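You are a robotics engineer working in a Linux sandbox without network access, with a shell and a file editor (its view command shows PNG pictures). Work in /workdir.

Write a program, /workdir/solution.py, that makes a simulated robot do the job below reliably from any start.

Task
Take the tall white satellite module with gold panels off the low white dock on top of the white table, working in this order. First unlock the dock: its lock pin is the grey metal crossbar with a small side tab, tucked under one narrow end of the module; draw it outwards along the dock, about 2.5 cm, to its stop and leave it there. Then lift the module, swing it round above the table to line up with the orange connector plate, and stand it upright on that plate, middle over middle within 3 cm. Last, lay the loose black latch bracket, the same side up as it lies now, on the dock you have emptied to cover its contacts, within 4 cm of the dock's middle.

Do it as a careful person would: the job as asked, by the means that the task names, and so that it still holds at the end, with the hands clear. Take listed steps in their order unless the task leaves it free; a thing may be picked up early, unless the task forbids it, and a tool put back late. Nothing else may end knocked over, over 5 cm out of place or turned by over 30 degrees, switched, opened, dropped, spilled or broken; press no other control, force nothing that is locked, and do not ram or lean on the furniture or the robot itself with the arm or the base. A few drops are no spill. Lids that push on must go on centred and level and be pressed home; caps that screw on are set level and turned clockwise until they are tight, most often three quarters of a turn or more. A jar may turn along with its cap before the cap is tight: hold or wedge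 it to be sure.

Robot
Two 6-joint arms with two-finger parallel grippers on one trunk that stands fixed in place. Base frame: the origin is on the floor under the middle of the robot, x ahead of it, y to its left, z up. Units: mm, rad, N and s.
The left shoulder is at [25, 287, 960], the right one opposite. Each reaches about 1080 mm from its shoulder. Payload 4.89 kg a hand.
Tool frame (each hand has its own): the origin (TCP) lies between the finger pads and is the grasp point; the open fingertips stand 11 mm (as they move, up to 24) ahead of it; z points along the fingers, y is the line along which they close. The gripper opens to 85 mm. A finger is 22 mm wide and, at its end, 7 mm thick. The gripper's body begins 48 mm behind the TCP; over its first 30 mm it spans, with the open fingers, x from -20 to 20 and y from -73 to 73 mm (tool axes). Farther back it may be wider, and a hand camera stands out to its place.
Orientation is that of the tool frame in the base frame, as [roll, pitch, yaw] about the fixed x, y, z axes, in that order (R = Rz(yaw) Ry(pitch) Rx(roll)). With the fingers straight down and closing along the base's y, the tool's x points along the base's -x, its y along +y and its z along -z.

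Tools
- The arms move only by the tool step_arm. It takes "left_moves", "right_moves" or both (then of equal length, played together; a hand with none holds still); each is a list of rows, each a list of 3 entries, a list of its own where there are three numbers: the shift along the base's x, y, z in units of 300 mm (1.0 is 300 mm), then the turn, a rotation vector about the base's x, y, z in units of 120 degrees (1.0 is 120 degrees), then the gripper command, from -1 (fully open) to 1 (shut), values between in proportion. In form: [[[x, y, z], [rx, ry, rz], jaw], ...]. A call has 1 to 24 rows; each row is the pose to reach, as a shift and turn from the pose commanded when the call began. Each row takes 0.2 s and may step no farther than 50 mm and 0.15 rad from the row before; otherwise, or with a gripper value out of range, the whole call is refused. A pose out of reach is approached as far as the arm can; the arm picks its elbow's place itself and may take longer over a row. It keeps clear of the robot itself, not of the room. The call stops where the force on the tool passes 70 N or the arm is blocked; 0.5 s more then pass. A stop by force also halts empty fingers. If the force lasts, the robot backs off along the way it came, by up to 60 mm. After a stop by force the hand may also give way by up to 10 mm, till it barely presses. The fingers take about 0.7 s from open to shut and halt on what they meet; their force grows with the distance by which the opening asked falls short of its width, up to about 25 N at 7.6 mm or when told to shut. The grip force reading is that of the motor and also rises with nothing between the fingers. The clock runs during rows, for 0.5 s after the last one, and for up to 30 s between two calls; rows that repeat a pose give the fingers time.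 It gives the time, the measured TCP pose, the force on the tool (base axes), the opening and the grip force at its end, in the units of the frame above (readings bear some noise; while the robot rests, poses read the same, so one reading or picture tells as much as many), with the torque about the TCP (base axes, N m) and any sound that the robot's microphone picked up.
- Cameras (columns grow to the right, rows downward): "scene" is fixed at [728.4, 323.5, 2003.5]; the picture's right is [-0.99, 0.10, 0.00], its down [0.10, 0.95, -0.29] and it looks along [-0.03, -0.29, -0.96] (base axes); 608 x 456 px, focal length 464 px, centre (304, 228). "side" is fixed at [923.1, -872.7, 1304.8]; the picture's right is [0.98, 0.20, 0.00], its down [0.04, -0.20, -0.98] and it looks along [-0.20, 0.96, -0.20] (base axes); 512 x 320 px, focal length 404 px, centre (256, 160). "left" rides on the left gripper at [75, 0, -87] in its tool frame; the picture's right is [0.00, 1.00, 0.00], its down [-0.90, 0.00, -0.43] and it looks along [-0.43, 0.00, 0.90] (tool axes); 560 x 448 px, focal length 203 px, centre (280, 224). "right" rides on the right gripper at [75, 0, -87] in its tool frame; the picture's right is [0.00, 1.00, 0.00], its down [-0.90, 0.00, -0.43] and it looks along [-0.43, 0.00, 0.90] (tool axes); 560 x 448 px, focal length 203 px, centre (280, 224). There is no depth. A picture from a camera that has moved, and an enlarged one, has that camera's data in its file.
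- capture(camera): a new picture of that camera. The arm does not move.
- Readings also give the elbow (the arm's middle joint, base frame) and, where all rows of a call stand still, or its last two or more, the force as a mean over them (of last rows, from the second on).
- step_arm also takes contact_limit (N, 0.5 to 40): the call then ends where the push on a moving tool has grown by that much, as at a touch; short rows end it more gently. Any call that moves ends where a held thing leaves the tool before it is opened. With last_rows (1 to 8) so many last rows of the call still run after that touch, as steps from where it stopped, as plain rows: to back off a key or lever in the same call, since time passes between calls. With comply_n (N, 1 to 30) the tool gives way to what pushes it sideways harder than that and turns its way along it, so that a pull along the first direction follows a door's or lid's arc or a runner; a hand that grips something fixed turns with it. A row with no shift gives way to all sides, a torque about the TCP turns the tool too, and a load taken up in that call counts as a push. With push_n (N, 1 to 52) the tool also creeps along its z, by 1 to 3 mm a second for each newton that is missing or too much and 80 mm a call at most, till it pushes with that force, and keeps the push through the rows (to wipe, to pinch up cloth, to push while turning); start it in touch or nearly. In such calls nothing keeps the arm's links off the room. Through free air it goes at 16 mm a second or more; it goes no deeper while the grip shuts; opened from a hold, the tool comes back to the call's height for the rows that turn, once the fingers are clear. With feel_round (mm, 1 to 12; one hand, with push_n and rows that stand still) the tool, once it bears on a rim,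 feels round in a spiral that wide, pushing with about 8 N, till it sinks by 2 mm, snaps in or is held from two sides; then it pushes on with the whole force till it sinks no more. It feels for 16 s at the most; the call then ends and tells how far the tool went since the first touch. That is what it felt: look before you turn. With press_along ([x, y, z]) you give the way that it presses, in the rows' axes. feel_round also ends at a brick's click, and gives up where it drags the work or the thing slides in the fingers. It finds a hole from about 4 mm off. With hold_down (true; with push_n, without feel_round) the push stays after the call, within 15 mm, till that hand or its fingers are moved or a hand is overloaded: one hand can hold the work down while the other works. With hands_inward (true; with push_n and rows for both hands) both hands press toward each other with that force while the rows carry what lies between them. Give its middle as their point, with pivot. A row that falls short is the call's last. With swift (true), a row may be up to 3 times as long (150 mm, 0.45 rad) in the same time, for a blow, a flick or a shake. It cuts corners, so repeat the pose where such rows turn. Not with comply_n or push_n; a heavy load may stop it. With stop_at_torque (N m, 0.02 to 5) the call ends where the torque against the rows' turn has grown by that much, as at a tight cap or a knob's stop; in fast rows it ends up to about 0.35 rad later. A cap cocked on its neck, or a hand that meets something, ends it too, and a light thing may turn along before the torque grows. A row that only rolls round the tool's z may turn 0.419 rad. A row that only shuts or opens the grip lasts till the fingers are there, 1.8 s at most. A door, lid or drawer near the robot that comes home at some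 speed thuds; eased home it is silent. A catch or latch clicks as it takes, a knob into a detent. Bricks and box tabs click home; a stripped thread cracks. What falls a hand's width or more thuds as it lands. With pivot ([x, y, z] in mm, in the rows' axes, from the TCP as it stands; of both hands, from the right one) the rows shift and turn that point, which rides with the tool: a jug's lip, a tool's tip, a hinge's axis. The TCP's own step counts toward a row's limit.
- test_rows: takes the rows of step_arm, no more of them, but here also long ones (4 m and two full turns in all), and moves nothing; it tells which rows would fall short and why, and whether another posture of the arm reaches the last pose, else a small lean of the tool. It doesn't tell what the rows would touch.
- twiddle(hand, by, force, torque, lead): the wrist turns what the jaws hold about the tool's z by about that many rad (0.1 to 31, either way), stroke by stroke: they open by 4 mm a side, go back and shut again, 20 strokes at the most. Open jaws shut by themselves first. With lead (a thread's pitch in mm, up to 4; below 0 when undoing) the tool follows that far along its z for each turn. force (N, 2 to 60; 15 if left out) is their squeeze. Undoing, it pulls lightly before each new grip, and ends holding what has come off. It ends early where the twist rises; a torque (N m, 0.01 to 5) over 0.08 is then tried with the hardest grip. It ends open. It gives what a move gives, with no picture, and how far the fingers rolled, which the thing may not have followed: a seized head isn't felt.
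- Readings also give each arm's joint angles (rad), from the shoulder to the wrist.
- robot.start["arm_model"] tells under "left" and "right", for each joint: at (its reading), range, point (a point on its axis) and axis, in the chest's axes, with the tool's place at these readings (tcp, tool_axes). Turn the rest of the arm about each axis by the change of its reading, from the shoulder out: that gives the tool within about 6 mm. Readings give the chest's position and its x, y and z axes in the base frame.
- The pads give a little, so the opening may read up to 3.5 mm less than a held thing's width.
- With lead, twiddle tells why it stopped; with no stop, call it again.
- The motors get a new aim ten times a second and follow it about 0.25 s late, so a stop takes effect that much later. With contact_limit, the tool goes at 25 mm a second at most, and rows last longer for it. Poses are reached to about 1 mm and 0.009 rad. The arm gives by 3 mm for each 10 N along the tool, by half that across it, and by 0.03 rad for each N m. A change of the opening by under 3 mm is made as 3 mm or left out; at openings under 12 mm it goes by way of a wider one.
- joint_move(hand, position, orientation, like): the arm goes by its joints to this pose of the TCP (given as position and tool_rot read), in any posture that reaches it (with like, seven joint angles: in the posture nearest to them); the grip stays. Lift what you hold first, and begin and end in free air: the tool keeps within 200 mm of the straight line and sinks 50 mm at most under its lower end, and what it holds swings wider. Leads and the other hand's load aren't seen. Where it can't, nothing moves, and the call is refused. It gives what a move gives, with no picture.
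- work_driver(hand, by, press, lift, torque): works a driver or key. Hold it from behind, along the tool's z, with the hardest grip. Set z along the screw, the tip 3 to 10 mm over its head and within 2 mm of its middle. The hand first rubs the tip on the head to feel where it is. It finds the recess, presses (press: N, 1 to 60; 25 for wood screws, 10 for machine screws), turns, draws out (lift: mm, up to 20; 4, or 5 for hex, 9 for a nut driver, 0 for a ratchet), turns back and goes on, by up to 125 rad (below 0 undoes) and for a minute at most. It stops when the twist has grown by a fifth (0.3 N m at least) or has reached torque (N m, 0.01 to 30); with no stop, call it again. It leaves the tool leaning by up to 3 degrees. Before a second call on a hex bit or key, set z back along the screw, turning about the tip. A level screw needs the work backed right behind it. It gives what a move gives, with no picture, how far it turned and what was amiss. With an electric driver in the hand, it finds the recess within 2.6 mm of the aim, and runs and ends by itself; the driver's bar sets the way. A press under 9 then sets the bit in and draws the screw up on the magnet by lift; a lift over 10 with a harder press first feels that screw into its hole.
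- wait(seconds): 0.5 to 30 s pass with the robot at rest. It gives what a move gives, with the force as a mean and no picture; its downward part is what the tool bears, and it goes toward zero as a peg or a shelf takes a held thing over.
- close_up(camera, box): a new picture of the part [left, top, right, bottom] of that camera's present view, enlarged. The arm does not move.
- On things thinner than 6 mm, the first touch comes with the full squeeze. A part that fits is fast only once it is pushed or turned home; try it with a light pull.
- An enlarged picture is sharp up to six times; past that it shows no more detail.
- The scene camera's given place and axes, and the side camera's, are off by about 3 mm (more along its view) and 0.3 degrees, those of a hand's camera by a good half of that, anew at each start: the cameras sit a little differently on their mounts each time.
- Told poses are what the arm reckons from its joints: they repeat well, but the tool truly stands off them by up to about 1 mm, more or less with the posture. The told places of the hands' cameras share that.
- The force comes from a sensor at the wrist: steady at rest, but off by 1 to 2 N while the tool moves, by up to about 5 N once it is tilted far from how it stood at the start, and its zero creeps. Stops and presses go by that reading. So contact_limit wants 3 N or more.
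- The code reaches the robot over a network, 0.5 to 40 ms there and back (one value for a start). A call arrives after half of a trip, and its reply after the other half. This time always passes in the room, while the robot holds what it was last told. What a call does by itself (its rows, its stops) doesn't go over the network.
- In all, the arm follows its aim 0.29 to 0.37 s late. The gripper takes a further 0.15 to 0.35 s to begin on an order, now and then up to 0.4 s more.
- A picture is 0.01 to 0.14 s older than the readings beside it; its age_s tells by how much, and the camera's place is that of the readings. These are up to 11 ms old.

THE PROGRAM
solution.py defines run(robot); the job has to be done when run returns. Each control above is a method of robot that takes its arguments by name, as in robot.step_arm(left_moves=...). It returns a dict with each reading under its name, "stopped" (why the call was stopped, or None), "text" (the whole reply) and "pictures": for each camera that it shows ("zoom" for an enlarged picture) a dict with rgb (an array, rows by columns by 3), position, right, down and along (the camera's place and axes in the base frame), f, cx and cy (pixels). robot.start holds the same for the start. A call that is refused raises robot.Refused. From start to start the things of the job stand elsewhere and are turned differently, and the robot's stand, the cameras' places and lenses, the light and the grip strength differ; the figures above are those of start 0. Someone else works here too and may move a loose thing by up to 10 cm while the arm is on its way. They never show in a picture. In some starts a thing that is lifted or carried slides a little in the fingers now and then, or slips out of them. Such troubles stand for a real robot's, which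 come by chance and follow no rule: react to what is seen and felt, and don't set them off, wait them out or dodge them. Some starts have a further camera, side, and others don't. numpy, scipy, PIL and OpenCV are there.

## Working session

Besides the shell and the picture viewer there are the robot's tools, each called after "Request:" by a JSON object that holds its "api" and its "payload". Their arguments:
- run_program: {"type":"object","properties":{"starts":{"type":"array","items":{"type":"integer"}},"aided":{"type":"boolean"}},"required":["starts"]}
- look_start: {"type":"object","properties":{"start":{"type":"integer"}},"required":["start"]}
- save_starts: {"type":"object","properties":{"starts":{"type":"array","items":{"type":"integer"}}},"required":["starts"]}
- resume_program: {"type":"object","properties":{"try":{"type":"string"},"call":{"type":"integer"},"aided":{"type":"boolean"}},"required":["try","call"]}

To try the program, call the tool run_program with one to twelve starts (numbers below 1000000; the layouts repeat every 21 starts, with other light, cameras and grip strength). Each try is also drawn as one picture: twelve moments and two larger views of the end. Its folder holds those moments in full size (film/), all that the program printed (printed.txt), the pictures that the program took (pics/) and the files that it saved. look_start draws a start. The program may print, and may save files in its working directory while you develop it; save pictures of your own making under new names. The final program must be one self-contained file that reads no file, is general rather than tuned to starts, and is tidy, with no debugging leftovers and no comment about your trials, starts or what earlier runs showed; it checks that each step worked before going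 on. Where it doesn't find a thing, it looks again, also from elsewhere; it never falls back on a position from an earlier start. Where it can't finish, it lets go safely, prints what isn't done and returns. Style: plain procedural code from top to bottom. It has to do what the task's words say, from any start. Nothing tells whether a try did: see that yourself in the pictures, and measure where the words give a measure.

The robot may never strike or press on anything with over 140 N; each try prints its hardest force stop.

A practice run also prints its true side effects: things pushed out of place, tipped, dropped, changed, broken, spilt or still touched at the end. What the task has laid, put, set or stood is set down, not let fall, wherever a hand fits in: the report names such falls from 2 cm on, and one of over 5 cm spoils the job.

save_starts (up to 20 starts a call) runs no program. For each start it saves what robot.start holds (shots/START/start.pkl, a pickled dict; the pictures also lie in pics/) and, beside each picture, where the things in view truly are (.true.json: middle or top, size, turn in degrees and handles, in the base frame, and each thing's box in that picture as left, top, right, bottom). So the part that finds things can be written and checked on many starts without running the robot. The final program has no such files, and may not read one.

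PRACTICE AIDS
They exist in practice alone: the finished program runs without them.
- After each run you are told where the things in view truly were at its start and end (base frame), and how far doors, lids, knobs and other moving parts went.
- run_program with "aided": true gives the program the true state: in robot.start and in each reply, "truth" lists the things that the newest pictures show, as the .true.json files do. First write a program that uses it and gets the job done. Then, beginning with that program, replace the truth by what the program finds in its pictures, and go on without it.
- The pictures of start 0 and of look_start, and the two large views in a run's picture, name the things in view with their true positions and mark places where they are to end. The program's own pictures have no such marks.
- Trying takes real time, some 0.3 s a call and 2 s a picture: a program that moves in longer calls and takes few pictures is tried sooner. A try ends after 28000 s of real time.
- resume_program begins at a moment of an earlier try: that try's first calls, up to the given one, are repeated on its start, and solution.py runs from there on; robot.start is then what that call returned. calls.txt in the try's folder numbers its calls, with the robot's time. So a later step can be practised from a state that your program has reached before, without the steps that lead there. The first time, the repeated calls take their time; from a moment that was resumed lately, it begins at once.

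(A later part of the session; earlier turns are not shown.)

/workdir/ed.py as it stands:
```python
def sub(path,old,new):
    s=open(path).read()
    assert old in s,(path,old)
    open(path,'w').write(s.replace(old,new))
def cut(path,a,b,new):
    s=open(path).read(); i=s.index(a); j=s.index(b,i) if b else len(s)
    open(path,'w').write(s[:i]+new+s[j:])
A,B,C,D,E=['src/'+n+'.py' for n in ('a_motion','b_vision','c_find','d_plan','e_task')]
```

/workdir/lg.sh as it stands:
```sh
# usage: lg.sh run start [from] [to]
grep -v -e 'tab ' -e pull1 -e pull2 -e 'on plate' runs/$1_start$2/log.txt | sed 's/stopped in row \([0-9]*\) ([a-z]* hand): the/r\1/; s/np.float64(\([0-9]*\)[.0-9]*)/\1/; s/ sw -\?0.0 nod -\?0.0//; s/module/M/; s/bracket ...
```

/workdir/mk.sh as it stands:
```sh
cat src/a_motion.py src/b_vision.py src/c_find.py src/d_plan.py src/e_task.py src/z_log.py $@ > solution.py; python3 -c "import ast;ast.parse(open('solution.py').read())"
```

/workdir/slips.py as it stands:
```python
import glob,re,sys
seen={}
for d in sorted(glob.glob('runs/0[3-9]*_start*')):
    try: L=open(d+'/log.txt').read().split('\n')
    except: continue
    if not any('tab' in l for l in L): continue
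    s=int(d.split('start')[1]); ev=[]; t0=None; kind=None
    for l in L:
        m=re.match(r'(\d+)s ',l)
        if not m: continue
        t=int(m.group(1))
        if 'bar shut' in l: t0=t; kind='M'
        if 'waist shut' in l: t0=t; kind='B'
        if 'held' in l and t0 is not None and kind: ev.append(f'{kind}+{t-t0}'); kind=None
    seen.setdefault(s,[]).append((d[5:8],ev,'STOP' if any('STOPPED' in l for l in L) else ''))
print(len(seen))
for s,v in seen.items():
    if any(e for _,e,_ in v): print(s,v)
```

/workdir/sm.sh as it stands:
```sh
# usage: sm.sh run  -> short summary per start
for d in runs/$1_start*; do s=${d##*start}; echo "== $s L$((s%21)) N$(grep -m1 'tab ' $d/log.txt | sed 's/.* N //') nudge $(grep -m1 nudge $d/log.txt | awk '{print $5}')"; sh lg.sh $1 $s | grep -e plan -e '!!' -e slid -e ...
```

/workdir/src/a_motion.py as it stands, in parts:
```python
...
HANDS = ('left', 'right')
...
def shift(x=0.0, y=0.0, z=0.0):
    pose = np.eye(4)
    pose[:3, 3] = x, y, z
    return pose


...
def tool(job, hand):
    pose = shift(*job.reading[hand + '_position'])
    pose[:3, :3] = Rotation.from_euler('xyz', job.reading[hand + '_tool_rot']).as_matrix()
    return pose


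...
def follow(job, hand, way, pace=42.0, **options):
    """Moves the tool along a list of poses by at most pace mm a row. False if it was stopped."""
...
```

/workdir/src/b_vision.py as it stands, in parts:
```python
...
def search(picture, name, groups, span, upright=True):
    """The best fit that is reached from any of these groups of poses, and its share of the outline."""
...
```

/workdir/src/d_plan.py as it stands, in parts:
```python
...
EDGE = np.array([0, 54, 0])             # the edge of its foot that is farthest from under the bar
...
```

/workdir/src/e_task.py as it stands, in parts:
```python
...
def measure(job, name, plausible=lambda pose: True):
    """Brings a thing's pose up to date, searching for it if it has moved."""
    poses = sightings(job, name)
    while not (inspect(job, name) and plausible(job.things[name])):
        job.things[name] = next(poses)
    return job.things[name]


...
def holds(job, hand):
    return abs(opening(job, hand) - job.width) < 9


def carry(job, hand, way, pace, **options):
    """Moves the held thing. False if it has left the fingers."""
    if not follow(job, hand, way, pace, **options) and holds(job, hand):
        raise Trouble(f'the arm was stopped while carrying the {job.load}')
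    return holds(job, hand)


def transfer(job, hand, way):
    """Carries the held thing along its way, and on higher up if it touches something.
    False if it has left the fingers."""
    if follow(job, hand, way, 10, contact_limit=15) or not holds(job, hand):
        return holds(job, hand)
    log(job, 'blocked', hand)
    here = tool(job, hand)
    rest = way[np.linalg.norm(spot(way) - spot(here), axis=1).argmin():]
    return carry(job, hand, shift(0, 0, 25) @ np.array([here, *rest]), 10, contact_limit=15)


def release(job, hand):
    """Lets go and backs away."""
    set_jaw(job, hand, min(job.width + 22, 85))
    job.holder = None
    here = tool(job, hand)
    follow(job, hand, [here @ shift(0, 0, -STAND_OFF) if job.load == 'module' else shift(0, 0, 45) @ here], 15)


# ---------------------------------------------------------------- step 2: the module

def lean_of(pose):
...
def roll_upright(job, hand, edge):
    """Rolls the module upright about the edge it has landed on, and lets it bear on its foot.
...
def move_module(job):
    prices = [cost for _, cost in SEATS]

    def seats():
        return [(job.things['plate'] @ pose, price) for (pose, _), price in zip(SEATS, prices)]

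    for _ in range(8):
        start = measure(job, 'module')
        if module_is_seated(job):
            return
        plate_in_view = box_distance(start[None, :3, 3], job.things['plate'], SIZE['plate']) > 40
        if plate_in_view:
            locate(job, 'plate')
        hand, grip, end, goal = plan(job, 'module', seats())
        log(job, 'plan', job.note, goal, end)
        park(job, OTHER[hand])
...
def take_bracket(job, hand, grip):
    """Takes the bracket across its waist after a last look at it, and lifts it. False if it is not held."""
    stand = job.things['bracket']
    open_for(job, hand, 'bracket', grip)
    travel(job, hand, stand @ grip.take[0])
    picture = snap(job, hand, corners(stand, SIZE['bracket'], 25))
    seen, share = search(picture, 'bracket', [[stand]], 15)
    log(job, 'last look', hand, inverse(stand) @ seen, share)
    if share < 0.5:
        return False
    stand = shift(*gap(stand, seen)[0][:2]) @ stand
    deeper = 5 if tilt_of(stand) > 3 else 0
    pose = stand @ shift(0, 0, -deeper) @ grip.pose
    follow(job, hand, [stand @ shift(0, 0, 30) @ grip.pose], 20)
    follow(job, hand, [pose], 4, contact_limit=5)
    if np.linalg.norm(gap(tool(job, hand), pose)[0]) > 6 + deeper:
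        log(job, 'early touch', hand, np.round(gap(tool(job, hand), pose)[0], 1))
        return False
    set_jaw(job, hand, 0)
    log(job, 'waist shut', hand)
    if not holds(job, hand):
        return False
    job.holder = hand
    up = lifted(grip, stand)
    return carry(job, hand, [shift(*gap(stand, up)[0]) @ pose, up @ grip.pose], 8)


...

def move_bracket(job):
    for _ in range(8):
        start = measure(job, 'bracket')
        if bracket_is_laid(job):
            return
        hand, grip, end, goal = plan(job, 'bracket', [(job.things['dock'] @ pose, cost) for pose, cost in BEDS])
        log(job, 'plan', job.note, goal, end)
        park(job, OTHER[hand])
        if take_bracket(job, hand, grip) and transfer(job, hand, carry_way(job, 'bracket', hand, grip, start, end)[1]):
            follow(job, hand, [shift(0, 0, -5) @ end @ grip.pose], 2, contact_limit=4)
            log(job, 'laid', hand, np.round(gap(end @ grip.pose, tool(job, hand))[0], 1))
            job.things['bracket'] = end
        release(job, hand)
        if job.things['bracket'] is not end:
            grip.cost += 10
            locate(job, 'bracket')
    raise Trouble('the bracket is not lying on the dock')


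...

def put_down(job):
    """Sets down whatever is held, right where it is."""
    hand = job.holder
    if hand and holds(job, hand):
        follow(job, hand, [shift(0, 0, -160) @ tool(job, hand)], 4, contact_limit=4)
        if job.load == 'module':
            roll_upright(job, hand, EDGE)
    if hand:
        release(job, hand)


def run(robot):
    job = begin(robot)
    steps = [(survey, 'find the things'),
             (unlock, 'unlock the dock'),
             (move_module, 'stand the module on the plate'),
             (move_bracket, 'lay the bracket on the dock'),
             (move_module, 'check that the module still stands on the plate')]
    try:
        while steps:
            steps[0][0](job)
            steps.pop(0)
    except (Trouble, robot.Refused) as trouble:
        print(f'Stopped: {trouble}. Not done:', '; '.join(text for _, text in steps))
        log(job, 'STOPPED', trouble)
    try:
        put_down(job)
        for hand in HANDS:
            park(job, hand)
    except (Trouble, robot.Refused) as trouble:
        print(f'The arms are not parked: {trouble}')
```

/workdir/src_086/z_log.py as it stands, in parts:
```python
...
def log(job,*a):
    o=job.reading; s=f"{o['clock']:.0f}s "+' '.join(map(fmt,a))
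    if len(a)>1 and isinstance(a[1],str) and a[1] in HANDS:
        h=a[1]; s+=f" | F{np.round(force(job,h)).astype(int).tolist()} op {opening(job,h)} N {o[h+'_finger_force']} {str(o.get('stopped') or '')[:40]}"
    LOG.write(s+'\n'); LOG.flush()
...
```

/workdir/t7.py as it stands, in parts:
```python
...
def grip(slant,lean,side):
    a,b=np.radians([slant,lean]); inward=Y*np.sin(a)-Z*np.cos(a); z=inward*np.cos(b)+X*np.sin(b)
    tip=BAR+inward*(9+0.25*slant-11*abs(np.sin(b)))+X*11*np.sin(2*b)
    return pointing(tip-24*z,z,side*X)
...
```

Request:
{"api": "run_program", "payload": {"starts": [493,498,482,483], "aided": true}}

```text
start 493: the program ran to its end; ended at 287 s after 118 calls; force stops 0; side effects: none; picture: runs/089_start493/film.png
truly, at the start (base frame, mm): corner dock lock pin middle [930.0, -105.0, 985.0], slid to 26.0 (shut 0.0, open 26.0); satellite module middle [963.0, -47.0, 1100.0], turned -107.0 degrees; spare connector plate middle [855.0, 360.0, 942.0], turned -119.0 degrees; small latch bracket middle [800.0, 28.0, 930.0], turned -154.0 degrees; corner dock middle [963.0, -47.0, 956.0], turned -107.0 degrees
truly, at the end (base frame, mm): corner dock lock pin middle [922.0, -130.0, 985.0], slid to -0.0 (shut 0.0, open 26.0); satellite module middle [865.0, 354.0, 1072.0], turned -120.0 degrees; spare connector plate middle [855.0, 360.0, 942.0], turned -119.0 degrees; small latch bracket middle [963.0, -50.0, 1005.0], turned -105.0 degrees; corner dock middle [963.0, -47.0, 956.0], turned -107.0 degrees
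truly, parts that move: corner dock lock pin slides from 0 (shut) to 26 (open) mm: 26 at the start, -0 to 26 on the way, -0 at the end; corner dock contact block slides from 0 (shut) to 3 (open) mm: -0 at the start, -0 to 2 on the way, -0 at the end

start 498: the program ran to its end; ended at 331 s after 136 calls; force stops 0; side effects: none; picture: runs/089_start498/film.png
truly, at the start (base frame, mm): corner dock lock pin middle [1001.0, -246.0, 985.0], slid to 26.0 (shut 0.0, open 26.0); satellite module middle [1034.0, -189.0, 1100.0], turned -107.0 degrees; spare connector plate middle [942.0, 350.0, 942.0], turned 40.0 degrees; small latch bracket middle [813.0, -115.0, 930.0], turned 178.0 degrees; corner dock middle [1034.0, -189.0, 956.0], turned -107.0 degrees
truly, at the end (base frame, mm): corner dock lock pin middle [993.0, -271.0, 985.0], slid to -0.0 (shut 0.0, open 26.0); satellite module middle [943.0, 347.0, 1089.0], turned -134.0 degrees; spare connector plate middle [942.0, 350.0, 942.0], turned 40.0 degrees; small latch bracket middle [935.0, -94.0, 930.0], turned 73.0 degrees; corner dock middle [1034.0, -189.0, 956.0], turned -107.0 degrees
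truly, parts that move: corner dock lock pin slides from 0 (shut) to 26 (open) mm: 26 at the start, -0 to 26 on the way, -0 at the end; corner dock contact block slides from 0 (shut) to 3 (open) mm: -0 at the start, -0 to 1.9 on the way, -0 at the end
Stopped: the arm was stopped while carrying the bracket. Not done: lay the bracket on the dock; check that the module still stands on the plate

start 482: the program ran to its end; ended at 345 s after 133 calls; force stops 0; side effects: none; picture: runs/089_start482/film.png
truly, at the start (base frame, mm): corner dock lock pin middle [860.0, -246.0, 985.0], slid to 26.0 (shut 0.0, open 26.0); satellite module middle [892.0, -189.0, 1100.0], turned -107.0 degrees; spare connector plate middle [901.0, 403.0, 942.0], turned 103.0 degrees; small latch bracket middle [740.0, -174.0, 930.0], turned 110.0 degrees; corner dock middle [892.0, -189.0, 956.0], turned -107.0 degrees
truly, at the end (base frame, mm): corner dock lock pin middle [852.0, -271.0, 985.0], slid to -0.0 (shut 0.0, open 26.0); satellite module middle [905.0, 403.0, 1089.0], turned -81.0 degrees; spare connector plate middle [901.0, 402.0, 942.0], turned 103.0 degrees; small latch bracket middle [893.0, -189.0, 1005.0], turned 73.0 degrees; corner dock middle [892.0, -189.0, 956.0], turned -107.0 degrees
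truly, parts that move: corner dock lock pin slides from 0 (shut) to 26 (open) mm: 26 at the start, -0 to 26 on the way, -0 at the end; corner dock contact block slides from 0 (shut) to 3 (open) mm: -0 at the start, -0 to -0 on the way, -0 at the end

start 483: the program ran to its end; ended at 268 s after 111 calls; force stops 0; side effects: none; picture: runs/089_start483/film.png
truly, at the start (base frame, mm): corner dock lock pin middle [930.0, -175.0, 985.0], slid to 26.0 (shut 0.0, open 26.0); satellite module middle [963.0, -118.0, 1100.0], turned -107.0 degrees; spare connector plate middle [848.0, 316.0, 942.0], turned -91.0 degrees; small latch bracket middle [738.0, -164.0, 930.0], turned 56.0 degrees; corner dock middle [963.0, -118.0, 956.0], turned -107.0 degrees
truly, at the end (base frame, mm): corner dock lock pin middle [922.0, -200.0, 985.0], slid to -0.0 (shut 0.0, open 26.0); satellite module middle [857.0, 316.0, 1072.0], turned -91.0 degrees; spare connector plate middle [848.0, 316.0, 942.0], turned -91.0 degrees; small latch bracket middle [963.0, -118.0, 1005.0], turned 63.0 degrees; corner dock middle [963.0, -118.0, 956.0], turned -107.0 degrees
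truly, parts that move: corner dock lock pin slides from 0 (shut) to 26 (open) mm: 26 at the start, -0 to 26 on the way, -0 at the end; corner dock contact block slides from 0 (shut) to 3 (open) mm: -0 at the start, -0 to 1.7 on the way, -0 at the end
```

```bash
cd /workdir && sh sm.sh 089; echo; sh lg.sh 089 498 | tail -32; echo; sh lg.sh 089 493 | sed -n 5,16p
```

```text
== 482 L20 N24.2  nudge 5.09
40s plan (164, [('r', (30, -20, 0, 10)), ('l', (30, 10, 0, 10))]) None ; 97s wR 1.00 slid [-1.3  3.8 -6.9] 6.50; 127s plan (61, [('l', (30, 10, 0, 10))]) 1 ; 183s wL 0.98 slid [ 3.   3.2 -1.2] -1.10; 219s plan (6, [('r', (7.5, 0))]) 10 ; 270s plan (1, [('r', (7.5, 0))]) 10 ; 297s inspect askew B R  0.45; 
== 483 L0 N25.6  nudge 4.74
43s plan (126, [('r', (30, -50, 0, 9)), ('l', (30, 0, 0, 9))]) None ; 73s    !! R 0.60 r1 held thing L the tool; the commanded pose is now the measured one [0.02 0.67 0.92 2.35 0.8; 98s wR 1.00 slid [-1.2  4.3 -5.9] 2.30; 124s plan (19, [('l', (30, 0, 0, 9))]) 0 ; 176s wL 0.98 slid [ 1.8  4.3 -0.8] -1.10; 212s plan (25, [('r', (32.5, 0))]) 9 ; 
== 493 L10 N34.8  nudge 5.00
44s plan (153, [('r', (30, -40, 0, 3)), ('l', (30, 10, 0, 3))]) None ; 102s wR 1.00 slid [ 0.2  2.4 -1.2] -0.90; 130s plan (38, [('l', (30, 10, 0, 3))]) 0 ; 192s wL 0.98 slid [-3.   4.2 -4.2] 5.20; 224s plan (49, [('r', (20.0, 36))]) 3 ; 
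== 498 L15 N39.0  nudge 4.89
42s plan (193, [('r', (30, -40, 20, 2)), ('l', (25, -10, 0, 2))]) None ; 98s wR 1.00 slid [-1.2  3.8  0.3] -1.50; 125s plan (60, [('l', (25, -10, 0, 2))]) 2 ; 179s wL 0.99 slid [ 1.   1.5 -3. ] 3.60; 216s plan (44, [('r', (-20.0, -55))]) 10 ; 233s    !! R 0.60 r5 held thing L the tool; the commanded pose is now the measured one [ 0.04  0.84  0.83  1.7; 248s plan (53, [('r', (-20.0, -55))]) 10 ; 284s plan (62, [('r', (-20.0, -55))]) 10 ; 321s STOPPED the arm was stopped while carrying the B; 325s    !! R 14.60  [0.09 1.12 0.02 1.47 1.67 0.3 ] ; 325s    why R hand would fall short: row 1 (row 1: joint 3 at its end (1 is at the shoulder); short by 9.0 mm ; 

182s watch M L [941.8 347.6 984.6 yaw -134.0 sw 5.8 nod 0.6] 0.98 slid [ 1.1  1.8 -3. ] 3.60
182s watch plate L [939.9 349.4 920.3 yaw 41.0 sw -0.4 nod 0.1] 0.77
182s miss L [ 0.2 -1.3 -1.5] -0.00 | F[0, 0, -13] op 25.3 N 39.0 
187s touch L -1.10 | F[0, 0, -11] op 25.3 N 39.0 r12 force
187s watch M L [941.6 346.1 970.2 yaw -134.0 sw 5.5 nod 0.5] 1.00 slid [ 1.1  1.7 -2.9] 3.60
190s rolled L | F[1, 0, -11] op 25.3 N 38.7 
191s watch M L [940.5 346.0 964.9 yaw -134.2 sw 0.1 nod -0.3] 1.00 slid [ 1.1  1.9 -2.7] 3.50
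191s stood L [2.0 2.8 0.1 yaw -0.1 sw 0.1 nod -0.3] | F[1, 0, -10] op 25.3 N 38.4 r6 force 
191s release L | F[1, 0, -10] op 25.3 N 38.4 r6 force 
206s inspect M L [943.6 346.3 964.0 yaw -133.8 sw 0.8 nod -0.7] 1.00
216s inspect B R [811.2 -115.7 921.5 yaw 178.0 sw -0.0 nod -0.3] 0.85
216s B on dock [-2.7 -232.5 0.0 yaw -74.7]
216s plan (44, [('r', (-20.0, -55))]) 10 [1032.5 -187.5 993.0 yaw 72.7]
225s last look R [-0.2 0.3 1.5 yaw 0.1 sw -0.1 nod -0.1] 0.92 | F[0, -1, -1] op 43.5 N 0.0 
231s waist shut R | F[0, -1, 0] op 22.1 N 38.5 
233s    !! R 0.60 r5 held thing L the tool; the commanded pose is now the measured one [ 0.04  0.84  0.83  1.7   1.23 -1.49] | F[0, -1, -1] op 0.0 N 31.8 stopped in 
241s sighting B scene [812.7 -116.3 920.0 yaw 177.2] 0.95
248s inspect B R [810.3 -118.9 921.9 yaw 177.2 sw -0.1 nod -0.6] 0.86
248s B on dock [0.6 -232.4 0.0 yaw -75.5]
248s plan (53, [('r', (-20.0, -55))]) 10 [1032.5 -187.5 993.0 yaw 72.7]
257s last look R [-0.0 0.9 1.5 yaw -0.2 sw -0.0 nod -0.1] 0.93 | F[0, -1, 0] op 44.2 N 0.0 
263s waist shut R | F[0, -1, 0] op 22.1 N 39.1 
278s sighting B scene [847.1 -148.4 920.0 yaw 151.1] 0.99
284s inspect B R [844.5 -150.9 920.5 yaw 151.0 sw -0.1 nod -0.0] 0.91
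284s B on dock [21.0 -190.3 0.0 yaw -101.7]
284s plan (62, [('r', (-20.0, -55))]) 10 [1032.5 -187.5 993.0 yaw 72.7]
294s last look R [-0.2 -0.3 1.3 yaw -0.1 sw -0.1 nod 0.0] 0.97 | F[0, -1, -1] op 43.2 N 0.1 
300s waist shut R | F[0, -1, 0] op 22.1 N 39.3 
317s blocked R | F[1, 0, 1] op 25.0 N 38.9 r13 forc
321s STOPPED the arm was stopped while carrying the B
325s    !! R 14.60  [0.09 1.12 0.02 1.47 1.67 0.3 ] | F[1, -1, -1] op 43.5 N 0.2 
325s    why R hand would fall short: row 1 (row 1: joint 3 at its end (1 is at the shoulder); short by 9.0 mm and 0.017 rad; no clear posture reaches the last pose f

38s inspect M R [965.3 -46.8 975.8 yaw -107.0 sw -0.2 nod 0.1] 1.00
44s sighting plate scene [846.7 355.2 920.0 yaw -119.1] 0.85
44s plan (153, [('r', (30, -40, 0, 3)), ('l', (30, 10, 0, 3))]) None [747.3 -178.3 920.0 yaw -86.8]
72s narrow R | F[1, -1, 0] op 28.8 N 0.3 
75s deep R -1.50 | F[2, -2, 0] op 28.8 N 0.0 r10 forc
77s bar shut R -0.80 | F[0, -4, 1] op 25.2 N 34.9 
102s watch M R [753.7 -176.3 961.6 yaw -86.5 sw 2.7 nod 0.3] 1.00 slid [ 0.2  2.4 -1.2] -0.90
102s miss R [  1.9  -6.5 -24.7] -0.30 | F[1, -1, -14] op 25.2 N 35.1 
103s watch M R [746.9 -179.0 936.8 yaw -86.5 sw 2.8 nod 0.3] 1.00 slid [ 0.1  2.2 -1. ] -0.80
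103s miss R [-0.3  0.5  0.2] -0.30 | F[0, -2, -14] op 25.2 N 35.4 
108s touch R -0.20 | F[1, -2, -12] op 25.2 N 34.3 r10 forc
108s watch M R [747.5 -179.1 923.0 yaw -86.5 sw 2.7 nod 0.2] 0.98 slid [ 0.4  2.8 -0.7] -0.60
```

View /workdir/runs/089_start498/film.png

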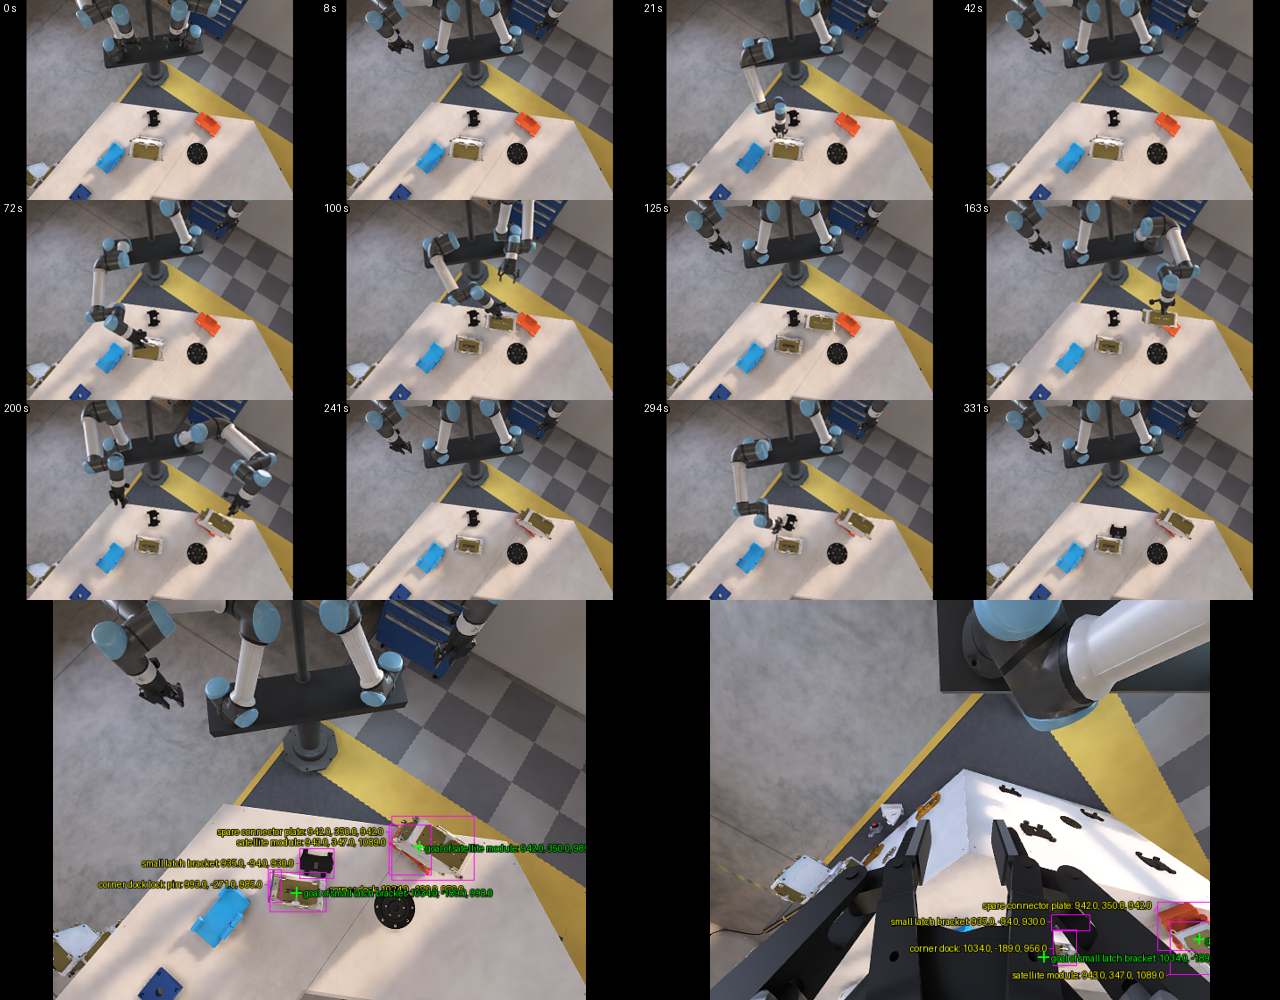

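```bash
cd /workdir && cat > bs.py <<'EOF'
import glob,re
rows=[]
for d in sorted(glob.glob('runs/0[5-9]*_start*')+glob.glob('runs/1*_start*')):
    try: L=open(d+'/log.txt').read().split('\n')
    except: continue
    lab=None; res=[]
    for l in L:
        g=re.search(r"plan .*?\('(.)', \((-?\d+\.\d), (-?\d+)\)",l)
        if g: lab=(float(g.group(2)),int(g.group(3)))
        if 'waist shut' in l and lab:
            res.append([lab,'lost',float(re.search(r'op (\S+)',l).group(1)),float(re.search(r' N (\S+)',l).group(1)),None])
        if ' laid ' in l and res:
            res[-1][1]='ok'; res[-1][4]=(re.search(r'\[[^]]*\]',l).group(0),float(re.search(r'op (\S+)',l).group(1)))
        if 'blocked' in l and res: res[-1][1]='blocked'
    if res: rows.append((d[5:],res))
for kind in (0,1):
    R=[(d,r) for d,res in rows for r in res if bool(r[0][1])==kind]
    print('barrel' if kind else 'waist',len(R),'lost',[d for d,r in R if r[1]!='ok'])
for d,res in rows:
    for r in res:
        if r[0][1]: print(d,r)
EOF
python3 bs.py
```

```text
waist 67 lost ['060_start361', '062_start364', '062_start364', '062_start364', '062_start364', '077_start422', '078_start433', '078_start436', '078_start437', '078_start437', '079_start448', '089_start482']
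barrel 31 lost ['060_start334', '060_start334', '060_start344', '060_start351', '089_start498', '089_start498', '089_start498']
059_start351 [(-20.0, -55), 'ok', 22.0, 24.4, ('[0.3 0.1 0.9]', 22.0)]
060_start330 [(-20.0, -55), 'ok', 22.0, 23.8, ('[-0.1 -0.2  2.1]', 22.0)]
060_start334 [(-10.0, 55), 'lost', 22.0, 41.9, None]
060_start334 [(-10.0, -55), 'lost', 22.3, 41.7, None]
060_start334 [(0.0, 55), 'ok', 22.0, 41.3, ('[-0.3  0.3  4.3]', 22.0)]
060_start339 [(30.0, 36), 'ok', 22.1, 35.5, ('[ 0.   0.  -0.8]', 22.1)]
060_start344 [(0.0, 55), 'lost', 22.0, 20.4, None]
060_start346 [(20.0, 36), 'ok', 22.1, 27.8, ('[-0.2  0.7  0.5]', 22.1)]
060_start351 [(-20.0, -55), 'lost', 22.0, 24.9, None]
060_start351 [(-20.0, -55), 'ok', 22.0, 24.7, ('[-0.1  0.3 -0.1]', 22.0)]
062_start344 [(0.0, 55), 'ok', 22.0, 20.7, ('[-0.1 -0.4  0.5]', 22.0)]
062_start365 [(0.0, 55), 'ok', 22.3, 28.5, ('[0.5 0.7 0.3]', 22.3)]
062_start367 [(20.0, 36), 'ok', 21.8, 38.0, ('[-0.1 -0.5 -0.4]', 21.8)]
072_start393 [(-20.0, -55), 'ok', 22.0, 38.6, ('[-0.2 -0.2  0.1]', 22.0)]
072_start414 [(-20.0, -55), 'ok', 22.0, 40.5, ('[0.8 0.1 3.8]', 22.0)]
077_start423 [(30.0, 36), 'ok', 22.0, 33.9, ('[ 0.3 -0.2  0.3]', 22.0)]
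077_start428 [(0.0, 55), 'ok', 22.0, 31.7, ('[ 0.5 -0.5  0.6]', 22.0)]
077_start430 [(20.0, 36), 'ok', 22.0, 24.7, ('[-0.2  0.5  1.3]', 22.0)]
078_start436 [(0.0, 55), 'ok', 22.0, 31.4, ('[ 0.3  0.1 -0.4]', 22.0)]
078_start439 [(0.0, 55), 'ok', 22.4, 36.5, ('[0.2 0.9 1. ]', 22.4)]
079_start435 [(-20.0, -55), 'ok', 22.0, 43.9, ('[0.4 0.5 7.3]', 22.0)]
080_start449 [(0.0, 55), 'ok', 21.9, 22.0, ('[-0.5 -0.1  0.2]', 21.9)]
086_start456 [(-20.0, -55), 'ok', 22.0, 42.0, ('[-0.5 -0.2  0.9]', 22.0)]
086_start460 [(-10.0, 55), 'ok', 22.0, 30.6, ('[-0.1 -0.4  0.8]', 22.0)]
086_start465 [(30.0, 36), 'ok', 22.0, 31.0, ('[-0.   0.1  2.7]', 22.0)]
086_start472 [(20.0, 36), 'ok', 22.0, 25.7, ('[ 0.1  0.3 -1.8]', 22.0)]
086_start477 [(-20.0, -55), 'ok', 22.1, 37.0, ('[0.6 0.6 2.9]', 22.1)]
089_start493 [(20.0, 36), 'ok', 22.0, 35.0, ('[ 0.3  0.4 -1.2]', 22.0)]
089_start498 [(-20.0, -55), 'lost', 22.1, 38.5, None]
089_start498 [(-20.0, -55), 'lost', 22.1, 39.1, None]
089_start498 [(-20.0, -55), 'blocked', 22.1, 39.3, None]
```

View /workdir/runs/088_start498/film.png

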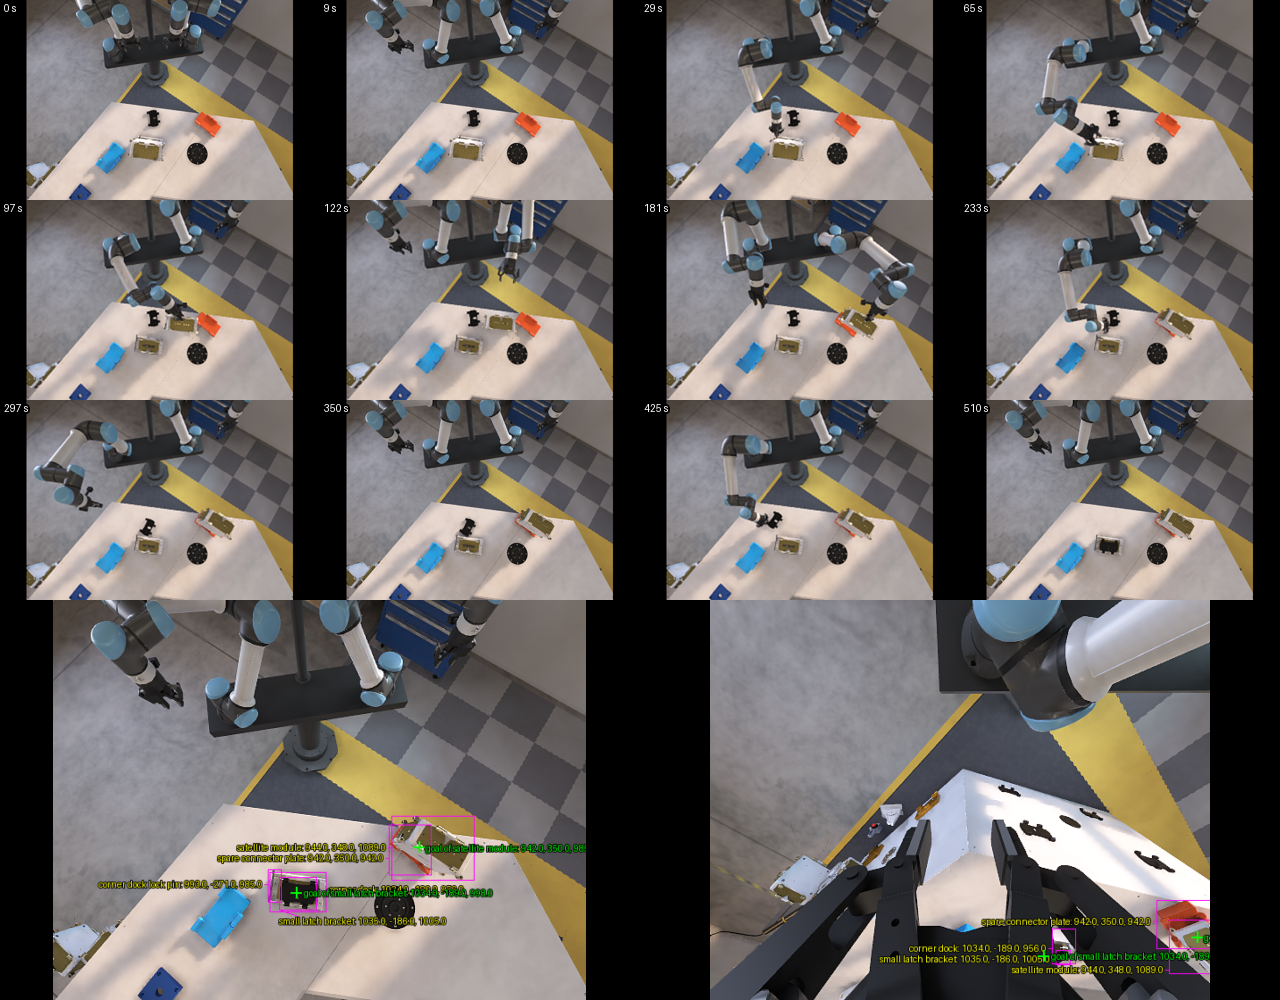

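```bash
cd /workdir && grep -l "STOPPED" runs/0[5-9]*/log.txt | while read f; do echo $f $(grep STOPPED $f | cut -c1-80); done; ls runs | grep -c "^0[5-9]"; grep -c "" slips.py
```

```text
runs/054_start330/log.txt 425s STOPPED the plate was not found
runs/054_start344/log.txt 239s STOPPED the module was not found
runs/054_start348/log.txt 643s STOPPED the module was not found
runs/054_start350/log.txt 490s STOPPED the module was not found
runs/054_start351/log.txt 610s STOPPED no arm can move the bracket where it has to go
runs/054_start361/log.txt 404s STOPPED the module was not found
runs/060_start344/log.txt 143s STOPPED the arm was stopped while carrying the bracket
runs/062_start369/log.txt 610s STOPPED the module was not found
runs/062_start370/log.txt 54s STOPPED the lock pin is not drawn to its stop
runs/072_start412/log.txt 204s STOPPED the module was not found
runs/077_start425/log.txt 169s STOPPED the left arm found no free way
runs/078_start435/log.txt 743s STOPPED the module was not found
runs/079_start444/log.txt 388s STOPPED the module was not found
runs/079_start447/log.txt 404s STOPPED the module was not found
runs/079_start454/log.txt 208s STOPPED the module was not found
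runs/080_start444/log.txt 267s STOPPED the module was not found
runs/080_start451/log.txt 372s STOPPED the module was not found
runs/080_start453/log.txt 326s STOPPED the module was not found
runs/089_start498/log.txt 321s STOPPED the arm was stopped while carrying the bracket
156
18
```

```bash
cd /workdir && python3 - <<'EOF'
from PIL import Image, ImageDraw
names=['054_start344','054_start348','054_start350','054_start361','062_start369','072_start412','078_start435','079_start444','079_start447','079_start454','080_start444','080_start451','080_start453','088_start493']
W,H=400,300
out=Image.new('RGB',(W*4,H*4))
for k,n in enumerate(names):
    im=Image.open(f'runs/{n}/film.png').crop((53,600,586,1000)).resize((W,H))
    ImageDraw.Draw(im).text((4,4),n,fill=(255,0,0))
    out.paste(im,(k%4*W,k//4*H))
out.save('v/topples.png')
EOF
```

```text
(no output)
```

View /workdir/v/topples.png

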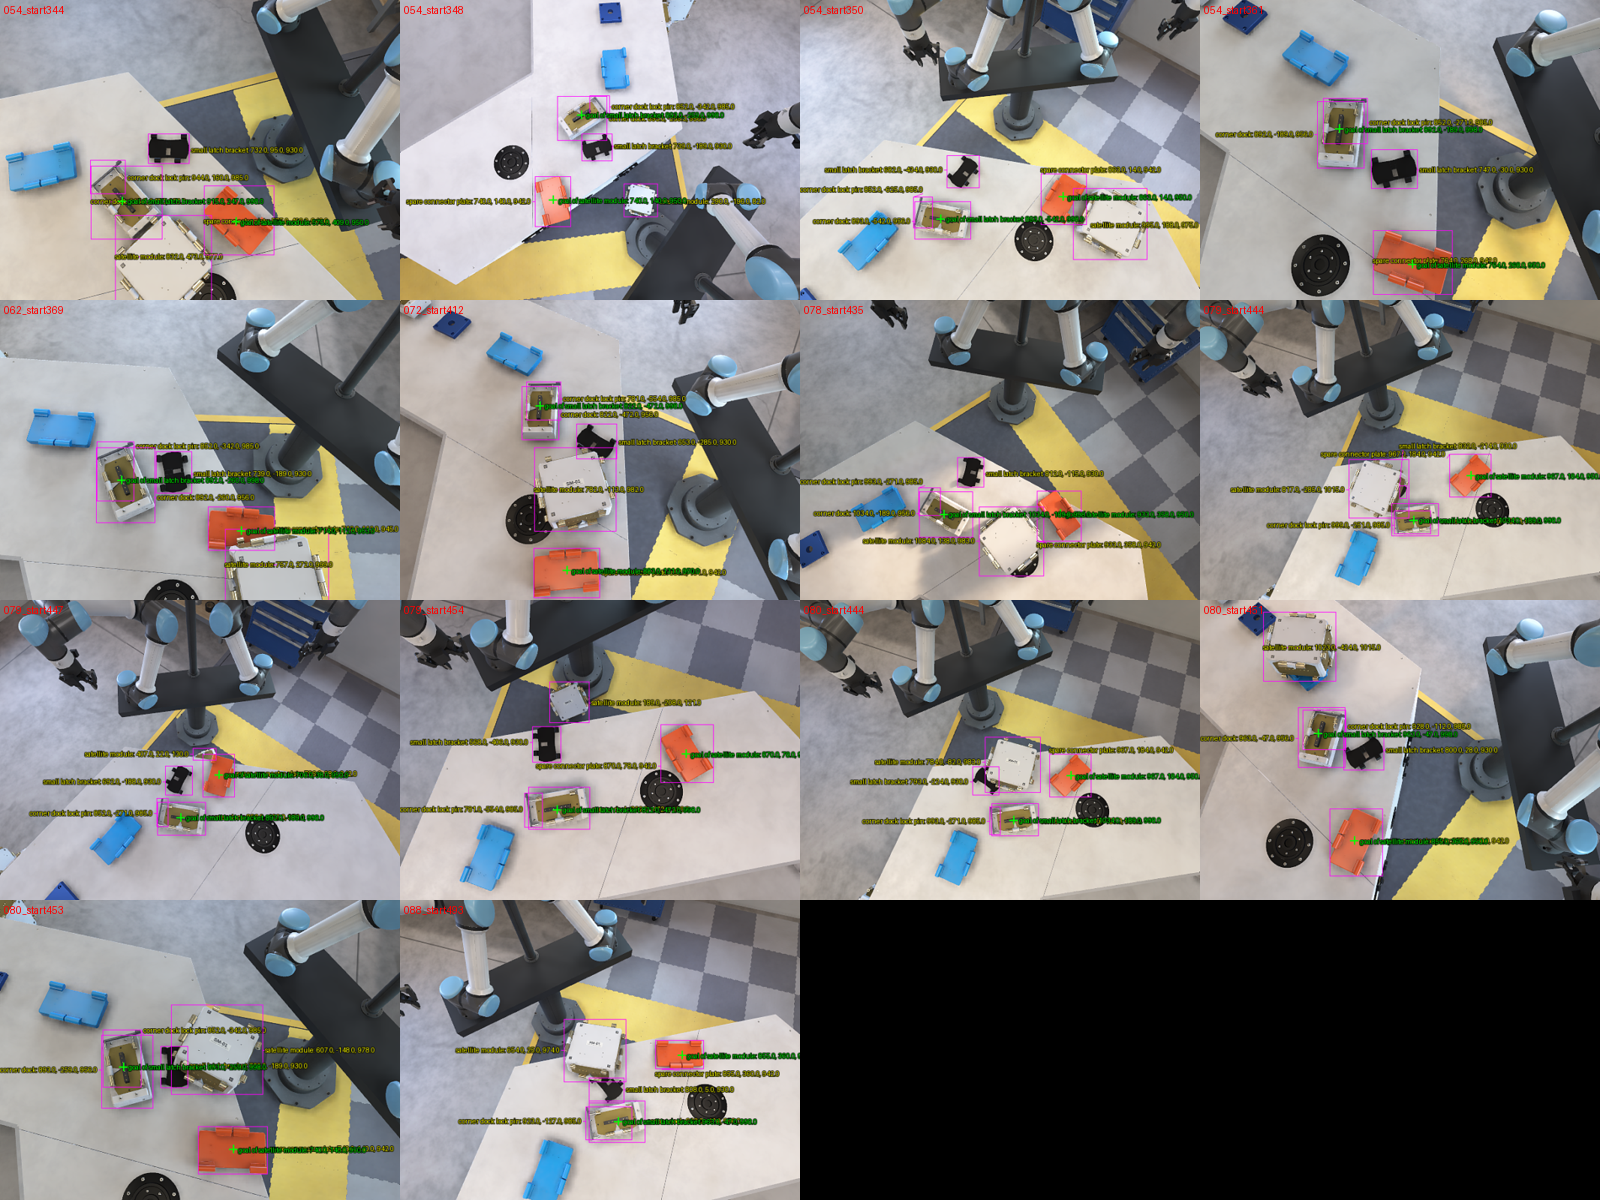

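```bash
cd /workdir && cat > /tmp/e.py <<'EOF'
import sys; sys.path.insert(0,'/workdir')
from ed import *
s=open(E).read()
a=s.index('def transfer('); b=s.index('def release(')
s=s[:a]+'''def progress(job, hand, way):
    """The number of the way's pose that the tool is nearest to."""
    return np.linalg.norm((way - tool(job, hand)) * [200, 200, 200, 1], axis=(1, 2)).argmin()


def transfer(job, hand, way):
    """Carries the held thing along its way, and on higher up if it touches something. If that does
    not help, it is brought back. False if it has not arrived."""
    if follow(job, hand, way, 10, contact_limit=15) or not holds(job, hand):
        return holds(job, hand)
    log(job, 'blocked', hand)
    higher = shift(0, 0, 25) @ np.array([tool(job, hand), *way[progress(job, hand, way):]])
    if follow(job, hand, higher, 10, contact_limit=15) or not holds(job, hand):
        return holds(job, hand)
    log(job, 'blocked again', hand)
    back = way[:max(progress(job, hand, way), 1)][::-1]
    carry(job, hand, [*shift(0, 0, 25) @ back, way[0]], 10, contact_limit=30)
    return False


'''+s[b:]
a=s.index('def put_down('); b=s.index('def run(')
s=s[:a]+s[b:]
s=s.replace('''# ---------------------------------------------------------------- step 2: the module
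''','''def put_down(job, hand):
    """Sets down what the hand still holds, right where it is, and lets go."""
    if job.holder and holds(job, hand):
        follow(job, hand, [shift(0, 0, -160) @ tool(job, hand)], 4, contact_limit=4)
        if job.load == 'module':
            roll_upright(job, hand, EDGE)
    release(job, hand)


# ---------------------------------------------------------------- step 2: the module
''')
open(E,'w').write(s)
sub(E,'''        release(job, hand)
        if job.things['module'] is not end:
            grip.cost += 10
''','''        if job.things['module'] is end:
            release(job, hand)
        else:
            put_down(job, hand)
            grip.cost += 10
''')
sub(E,'''            job.things['bracket'] = end
        release(job, hand)
        if job.things['bracket'] is not end:
            grip.cost += 10
''','''            job.things['bracket'] = end
            release(job, hand)
        else:
            put_down(job, hand)
            grip.cost += 10
''')
sub(E,'''def move_bracket(job):
    for _ in range(8):''','''def move_bracket(job):
    for _ in range(14):''')
sub(E,'''    for _ in range(8):
        start = measure(job, 'module')''','''    for _ in range(10):
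        start = measure(job, 'module')''')
sub(E,'''        put_down(job)
        for hand in HANDS:''','''        if job.holder:
            put_down(job, job.holder)
        for hand in HANDS:''')
sub(E,'''Takes the bracket across its waist after a last look''','''Takes the bracket after a last look''')
EOF
python3 /tmp/e.py && sed -n '/^def move_module/,$p' src/e_task.py
```

```text
def move_module(job):
    prices = [cost for _, cost in SEATS]

    def seats():
        return [(job.things['plate'] @ pose, price) for (pose, _), price in zip(SEATS, prices)]

    for _ in range(10):
        start = measure(job, 'module')
        if module_is_seated(job):
            return
        plate_in_view = box_distance(start[None, :3, 3], job.things['plate'], SIZE['plate']) > 40
        if plate_in_view:
            locate(job, 'plate')
        hand, grip, end, goal = plan(job, 'module', seats())
        log(job, 'plan', job.note, goal, end)
        park(job, OTHER[hand])
        held = take_module(job, hand, grip)
        for _ in range(4):
            way = held and carry_way(job, 'module', hand, grip, start, end)[1]
            held = held and transfer(job, hand, way)
            before = job.things['plate']
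            if not held or stand_module(job, hand, grip, end, goal) or not holds(job, hand):
                break
            log(job, 'back', hand)
            park(job, OTHER[hand])
            held = transfer(job, hand, way[::-1])
            job.things['module'] = start
            if held:
                if plate_in_view:
                    locate(job, 'plate')
                if goal is not None and np.linalg.norm(gap(before, job.things['plate'])[0]) < 15:
                    prices[goal] += 100
                _, _, end, goal = plan(job, 'module', seats(), (hand, grip))
                log(job, 'plan', job.note, goal, end)
                park(job, OTHER[hand])
        else:
            raise Trouble('the module cannot be stood on the plate')
        log(job, 'release', hand)
        if job.things['module'] is end:
            release(job, hand)
        else:
            put_down(job, hand)
            grip.cost += 10
            locate(job, 'module')
    raise Trouble('the module is not standing on the plate')


# ---------------------------------------------------------------- step 3: the bracket

def take_bracket(job, hand, grip):
    """Takes the bracket after a last look at it, and lifts it. False if it is not held."""
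    stand = job.things['bracket']
    open_for(job, hand, 'bracket', grip)
    travel(job, hand, stand @ grip.take[0])
    picture = snap(job, hand, corners(stand, SIZE['bracket'], 25))
    seen, share = search(picture, 'bracket', [[stand]], 15)
    log(job, 'last look', hand, inverse(stand) @ seen, share)
    if share < 0.5:
        return False
    stand = shift(*gap(stand, seen)[0][:2]) @ stand
    deeper = 5 if tilt_of(stand) > 3 else 0
    pose = stand @ shift(0, 0, -deeper) @ grip.pose
    follow(job, hand, [stand @ shift(0, 0, 30) @ grip.pose], 20)
    follow(job, hand, [pose], 4, contact_limit=5)
    if np.linalg.norm(gap(tool(job, hand), pose)[0]) > 6 + deeper:
        log(job, 'early touch', hand, np.round(gap(tool(job, hand), pose)[0], 1))
        return False
    set_jaw(job, hand, 0)
    log(job, 'waist shut', hand)
    if not holds(job, hand):
        return False
    job.holder = hand
    up = lifted(grip, stand)
    return carry(job, hand, [shift(*gap(stand, up)[0]) @ pose, up @ grip.pose], 8)


def bracket_is_laid(job):
    pose = inverse(job.things['dock']) @ job.things['bracket']
    log(job, 'bracket on dock', pose)
    return np.hypot(*pose[:2, 3]) < 27 and pose[2, 3] > 55 and tilt_of(pose) < 6 and abs(pose[0, 0]) > 0.75


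def move_bracket(job):
    for _ in range(14):
        start = measure(job, 'bracket')
        if bracket_is_laid(job):
            return
        hand, grip, end, goal = plan(job, 'bracket', [(job.things['dock'] @ pose, cost) for pose, cost in BEDS])
        log(job, 'plan', job.note, goal, end)
        park(job, OTHER[hand])
        if take_bracket(job, hand, grip) and transfer(job, hand, carry_way(job, 'bracket', hand, grip, start, end)[1]):
            follow(job, hand, [shift(0, 0, -5) @ end @ grip.pose], 2, contact_limit=4)
            log(job, 'laid', hand, np.round(gap(end @ grip.pose, tool(job, hand))[0], 1))
            job.things['bracket'] = end
            release(job, hand)
        else:
            put_down(job, hand)
            grip.cost += 10
            locate(job, 'bracket')
    raise Trouble('the bracket is not lying on the dock')


# ---------------------------------------------------------------- the job

def survey(job):
    """Finds the things. The dock is hidden under the module, which stands squarely on it."""
    for name in ('module', 'plate', 'bracket'):
        locate(job, name)
    clutter(job)
    module = measure(job, 'module', lambda pose: tilt_of(pose) < 4 and abs(pose[2, 3] - DOCKED) < 10)
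    job.things['dock'] = level(*module[:2, 3], TABLE, yaw_of(module))


def run(robot):
    job = begin(robot)
    steps = [(survey, 'find the things'),
             (unlock, 'unlock the dock'),
             (move_module, 'stand the module on the plate'),
             (move_bracket, 'lay the bracket on the dock'),
             (move_module, 'check that the module still stands on the plate')]
    try:
        while steps:
            steps[0][0](job)
            steps.pop(0)
    except (Trouble, robot.Refused) as trouble:
        print(f'Stopped: {trouble}. Not done:', '; '.join(text for _, text in steps))
        log(job, 'STOPPED', trouble)
    try:
        if job.holder:
            put_down(job, job.holder)
        for hand in HANDS:
            park(job, hand)
    except (Trouble, robot.Refused) as trouble:
        print(f'The arms are not parked: {trouble}')
```

```bash
cd /workdir && cat > /tmp/e.py <<'EOF'
import sys; sys.path.insert(0,'/workdir')
from ed import *
sub(E,'''    higher = shift(0, 0, 25) @ np.array([tool(job, hand), *way[progress(job, hand, way):]])
    if follow(job, hand, higher, 10, contact_limit=15) or not holds(job, hand):
        return holds(job, hand)
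    log(job, 'blocked again', hand)
    back = way[:max(progress(job, hand, way), 1)][::-1]
    carry(job, hand, [*shift(0, 0, 25) @ back, way[0]], 10, contact_limit=30)
    return False
''','''    done = progress(job, hand, way)
    way = np.array([*way[:done + 1], *shift(0, 0, 25) @ np.array([tool(job, hand), *way[done:]])])
    if follow(job, hand, way[done + 1:], 10, contact_limit=15) or not holds(job, hand):
        return holds(job, hand)
    log(job, 'blocked again', hand)
    carry(job, hand, way[max(progress(job, hand, way) - 1, 0)::-1], 10, contact_limit=30)
    return False
''')
EOF
python3 /tmp/e.py && cat > /tmp/p2.py <<'EOF'

_transfer=transfer; _follow=follow; SEEN=set(); FAKE=[0]
def follow(job,hand,way,pace=42.0,**o):
    if FAKE[0] and o.get('contact_limit')==15:
        FAKE[0]-=1; _follow(job,hand,way[:len(way)//3],pace,**o); return False
    return _follow(job,hand,way,pace,**o)
def transfer(job,hand,way):
    if job.load not in SEEN:
        SEEN.add(job.load)
        if job.load=='bracket':
            way=way.copy(); way[:,2,3]=np.minimum(way[:,2,3],way[0,2,3]-8)
        else: FAKE[0]=2
    return _transfer(job,hand,way)
EOF
sh mk.sh /tmp/p2.py
```

```text
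(no output)
```

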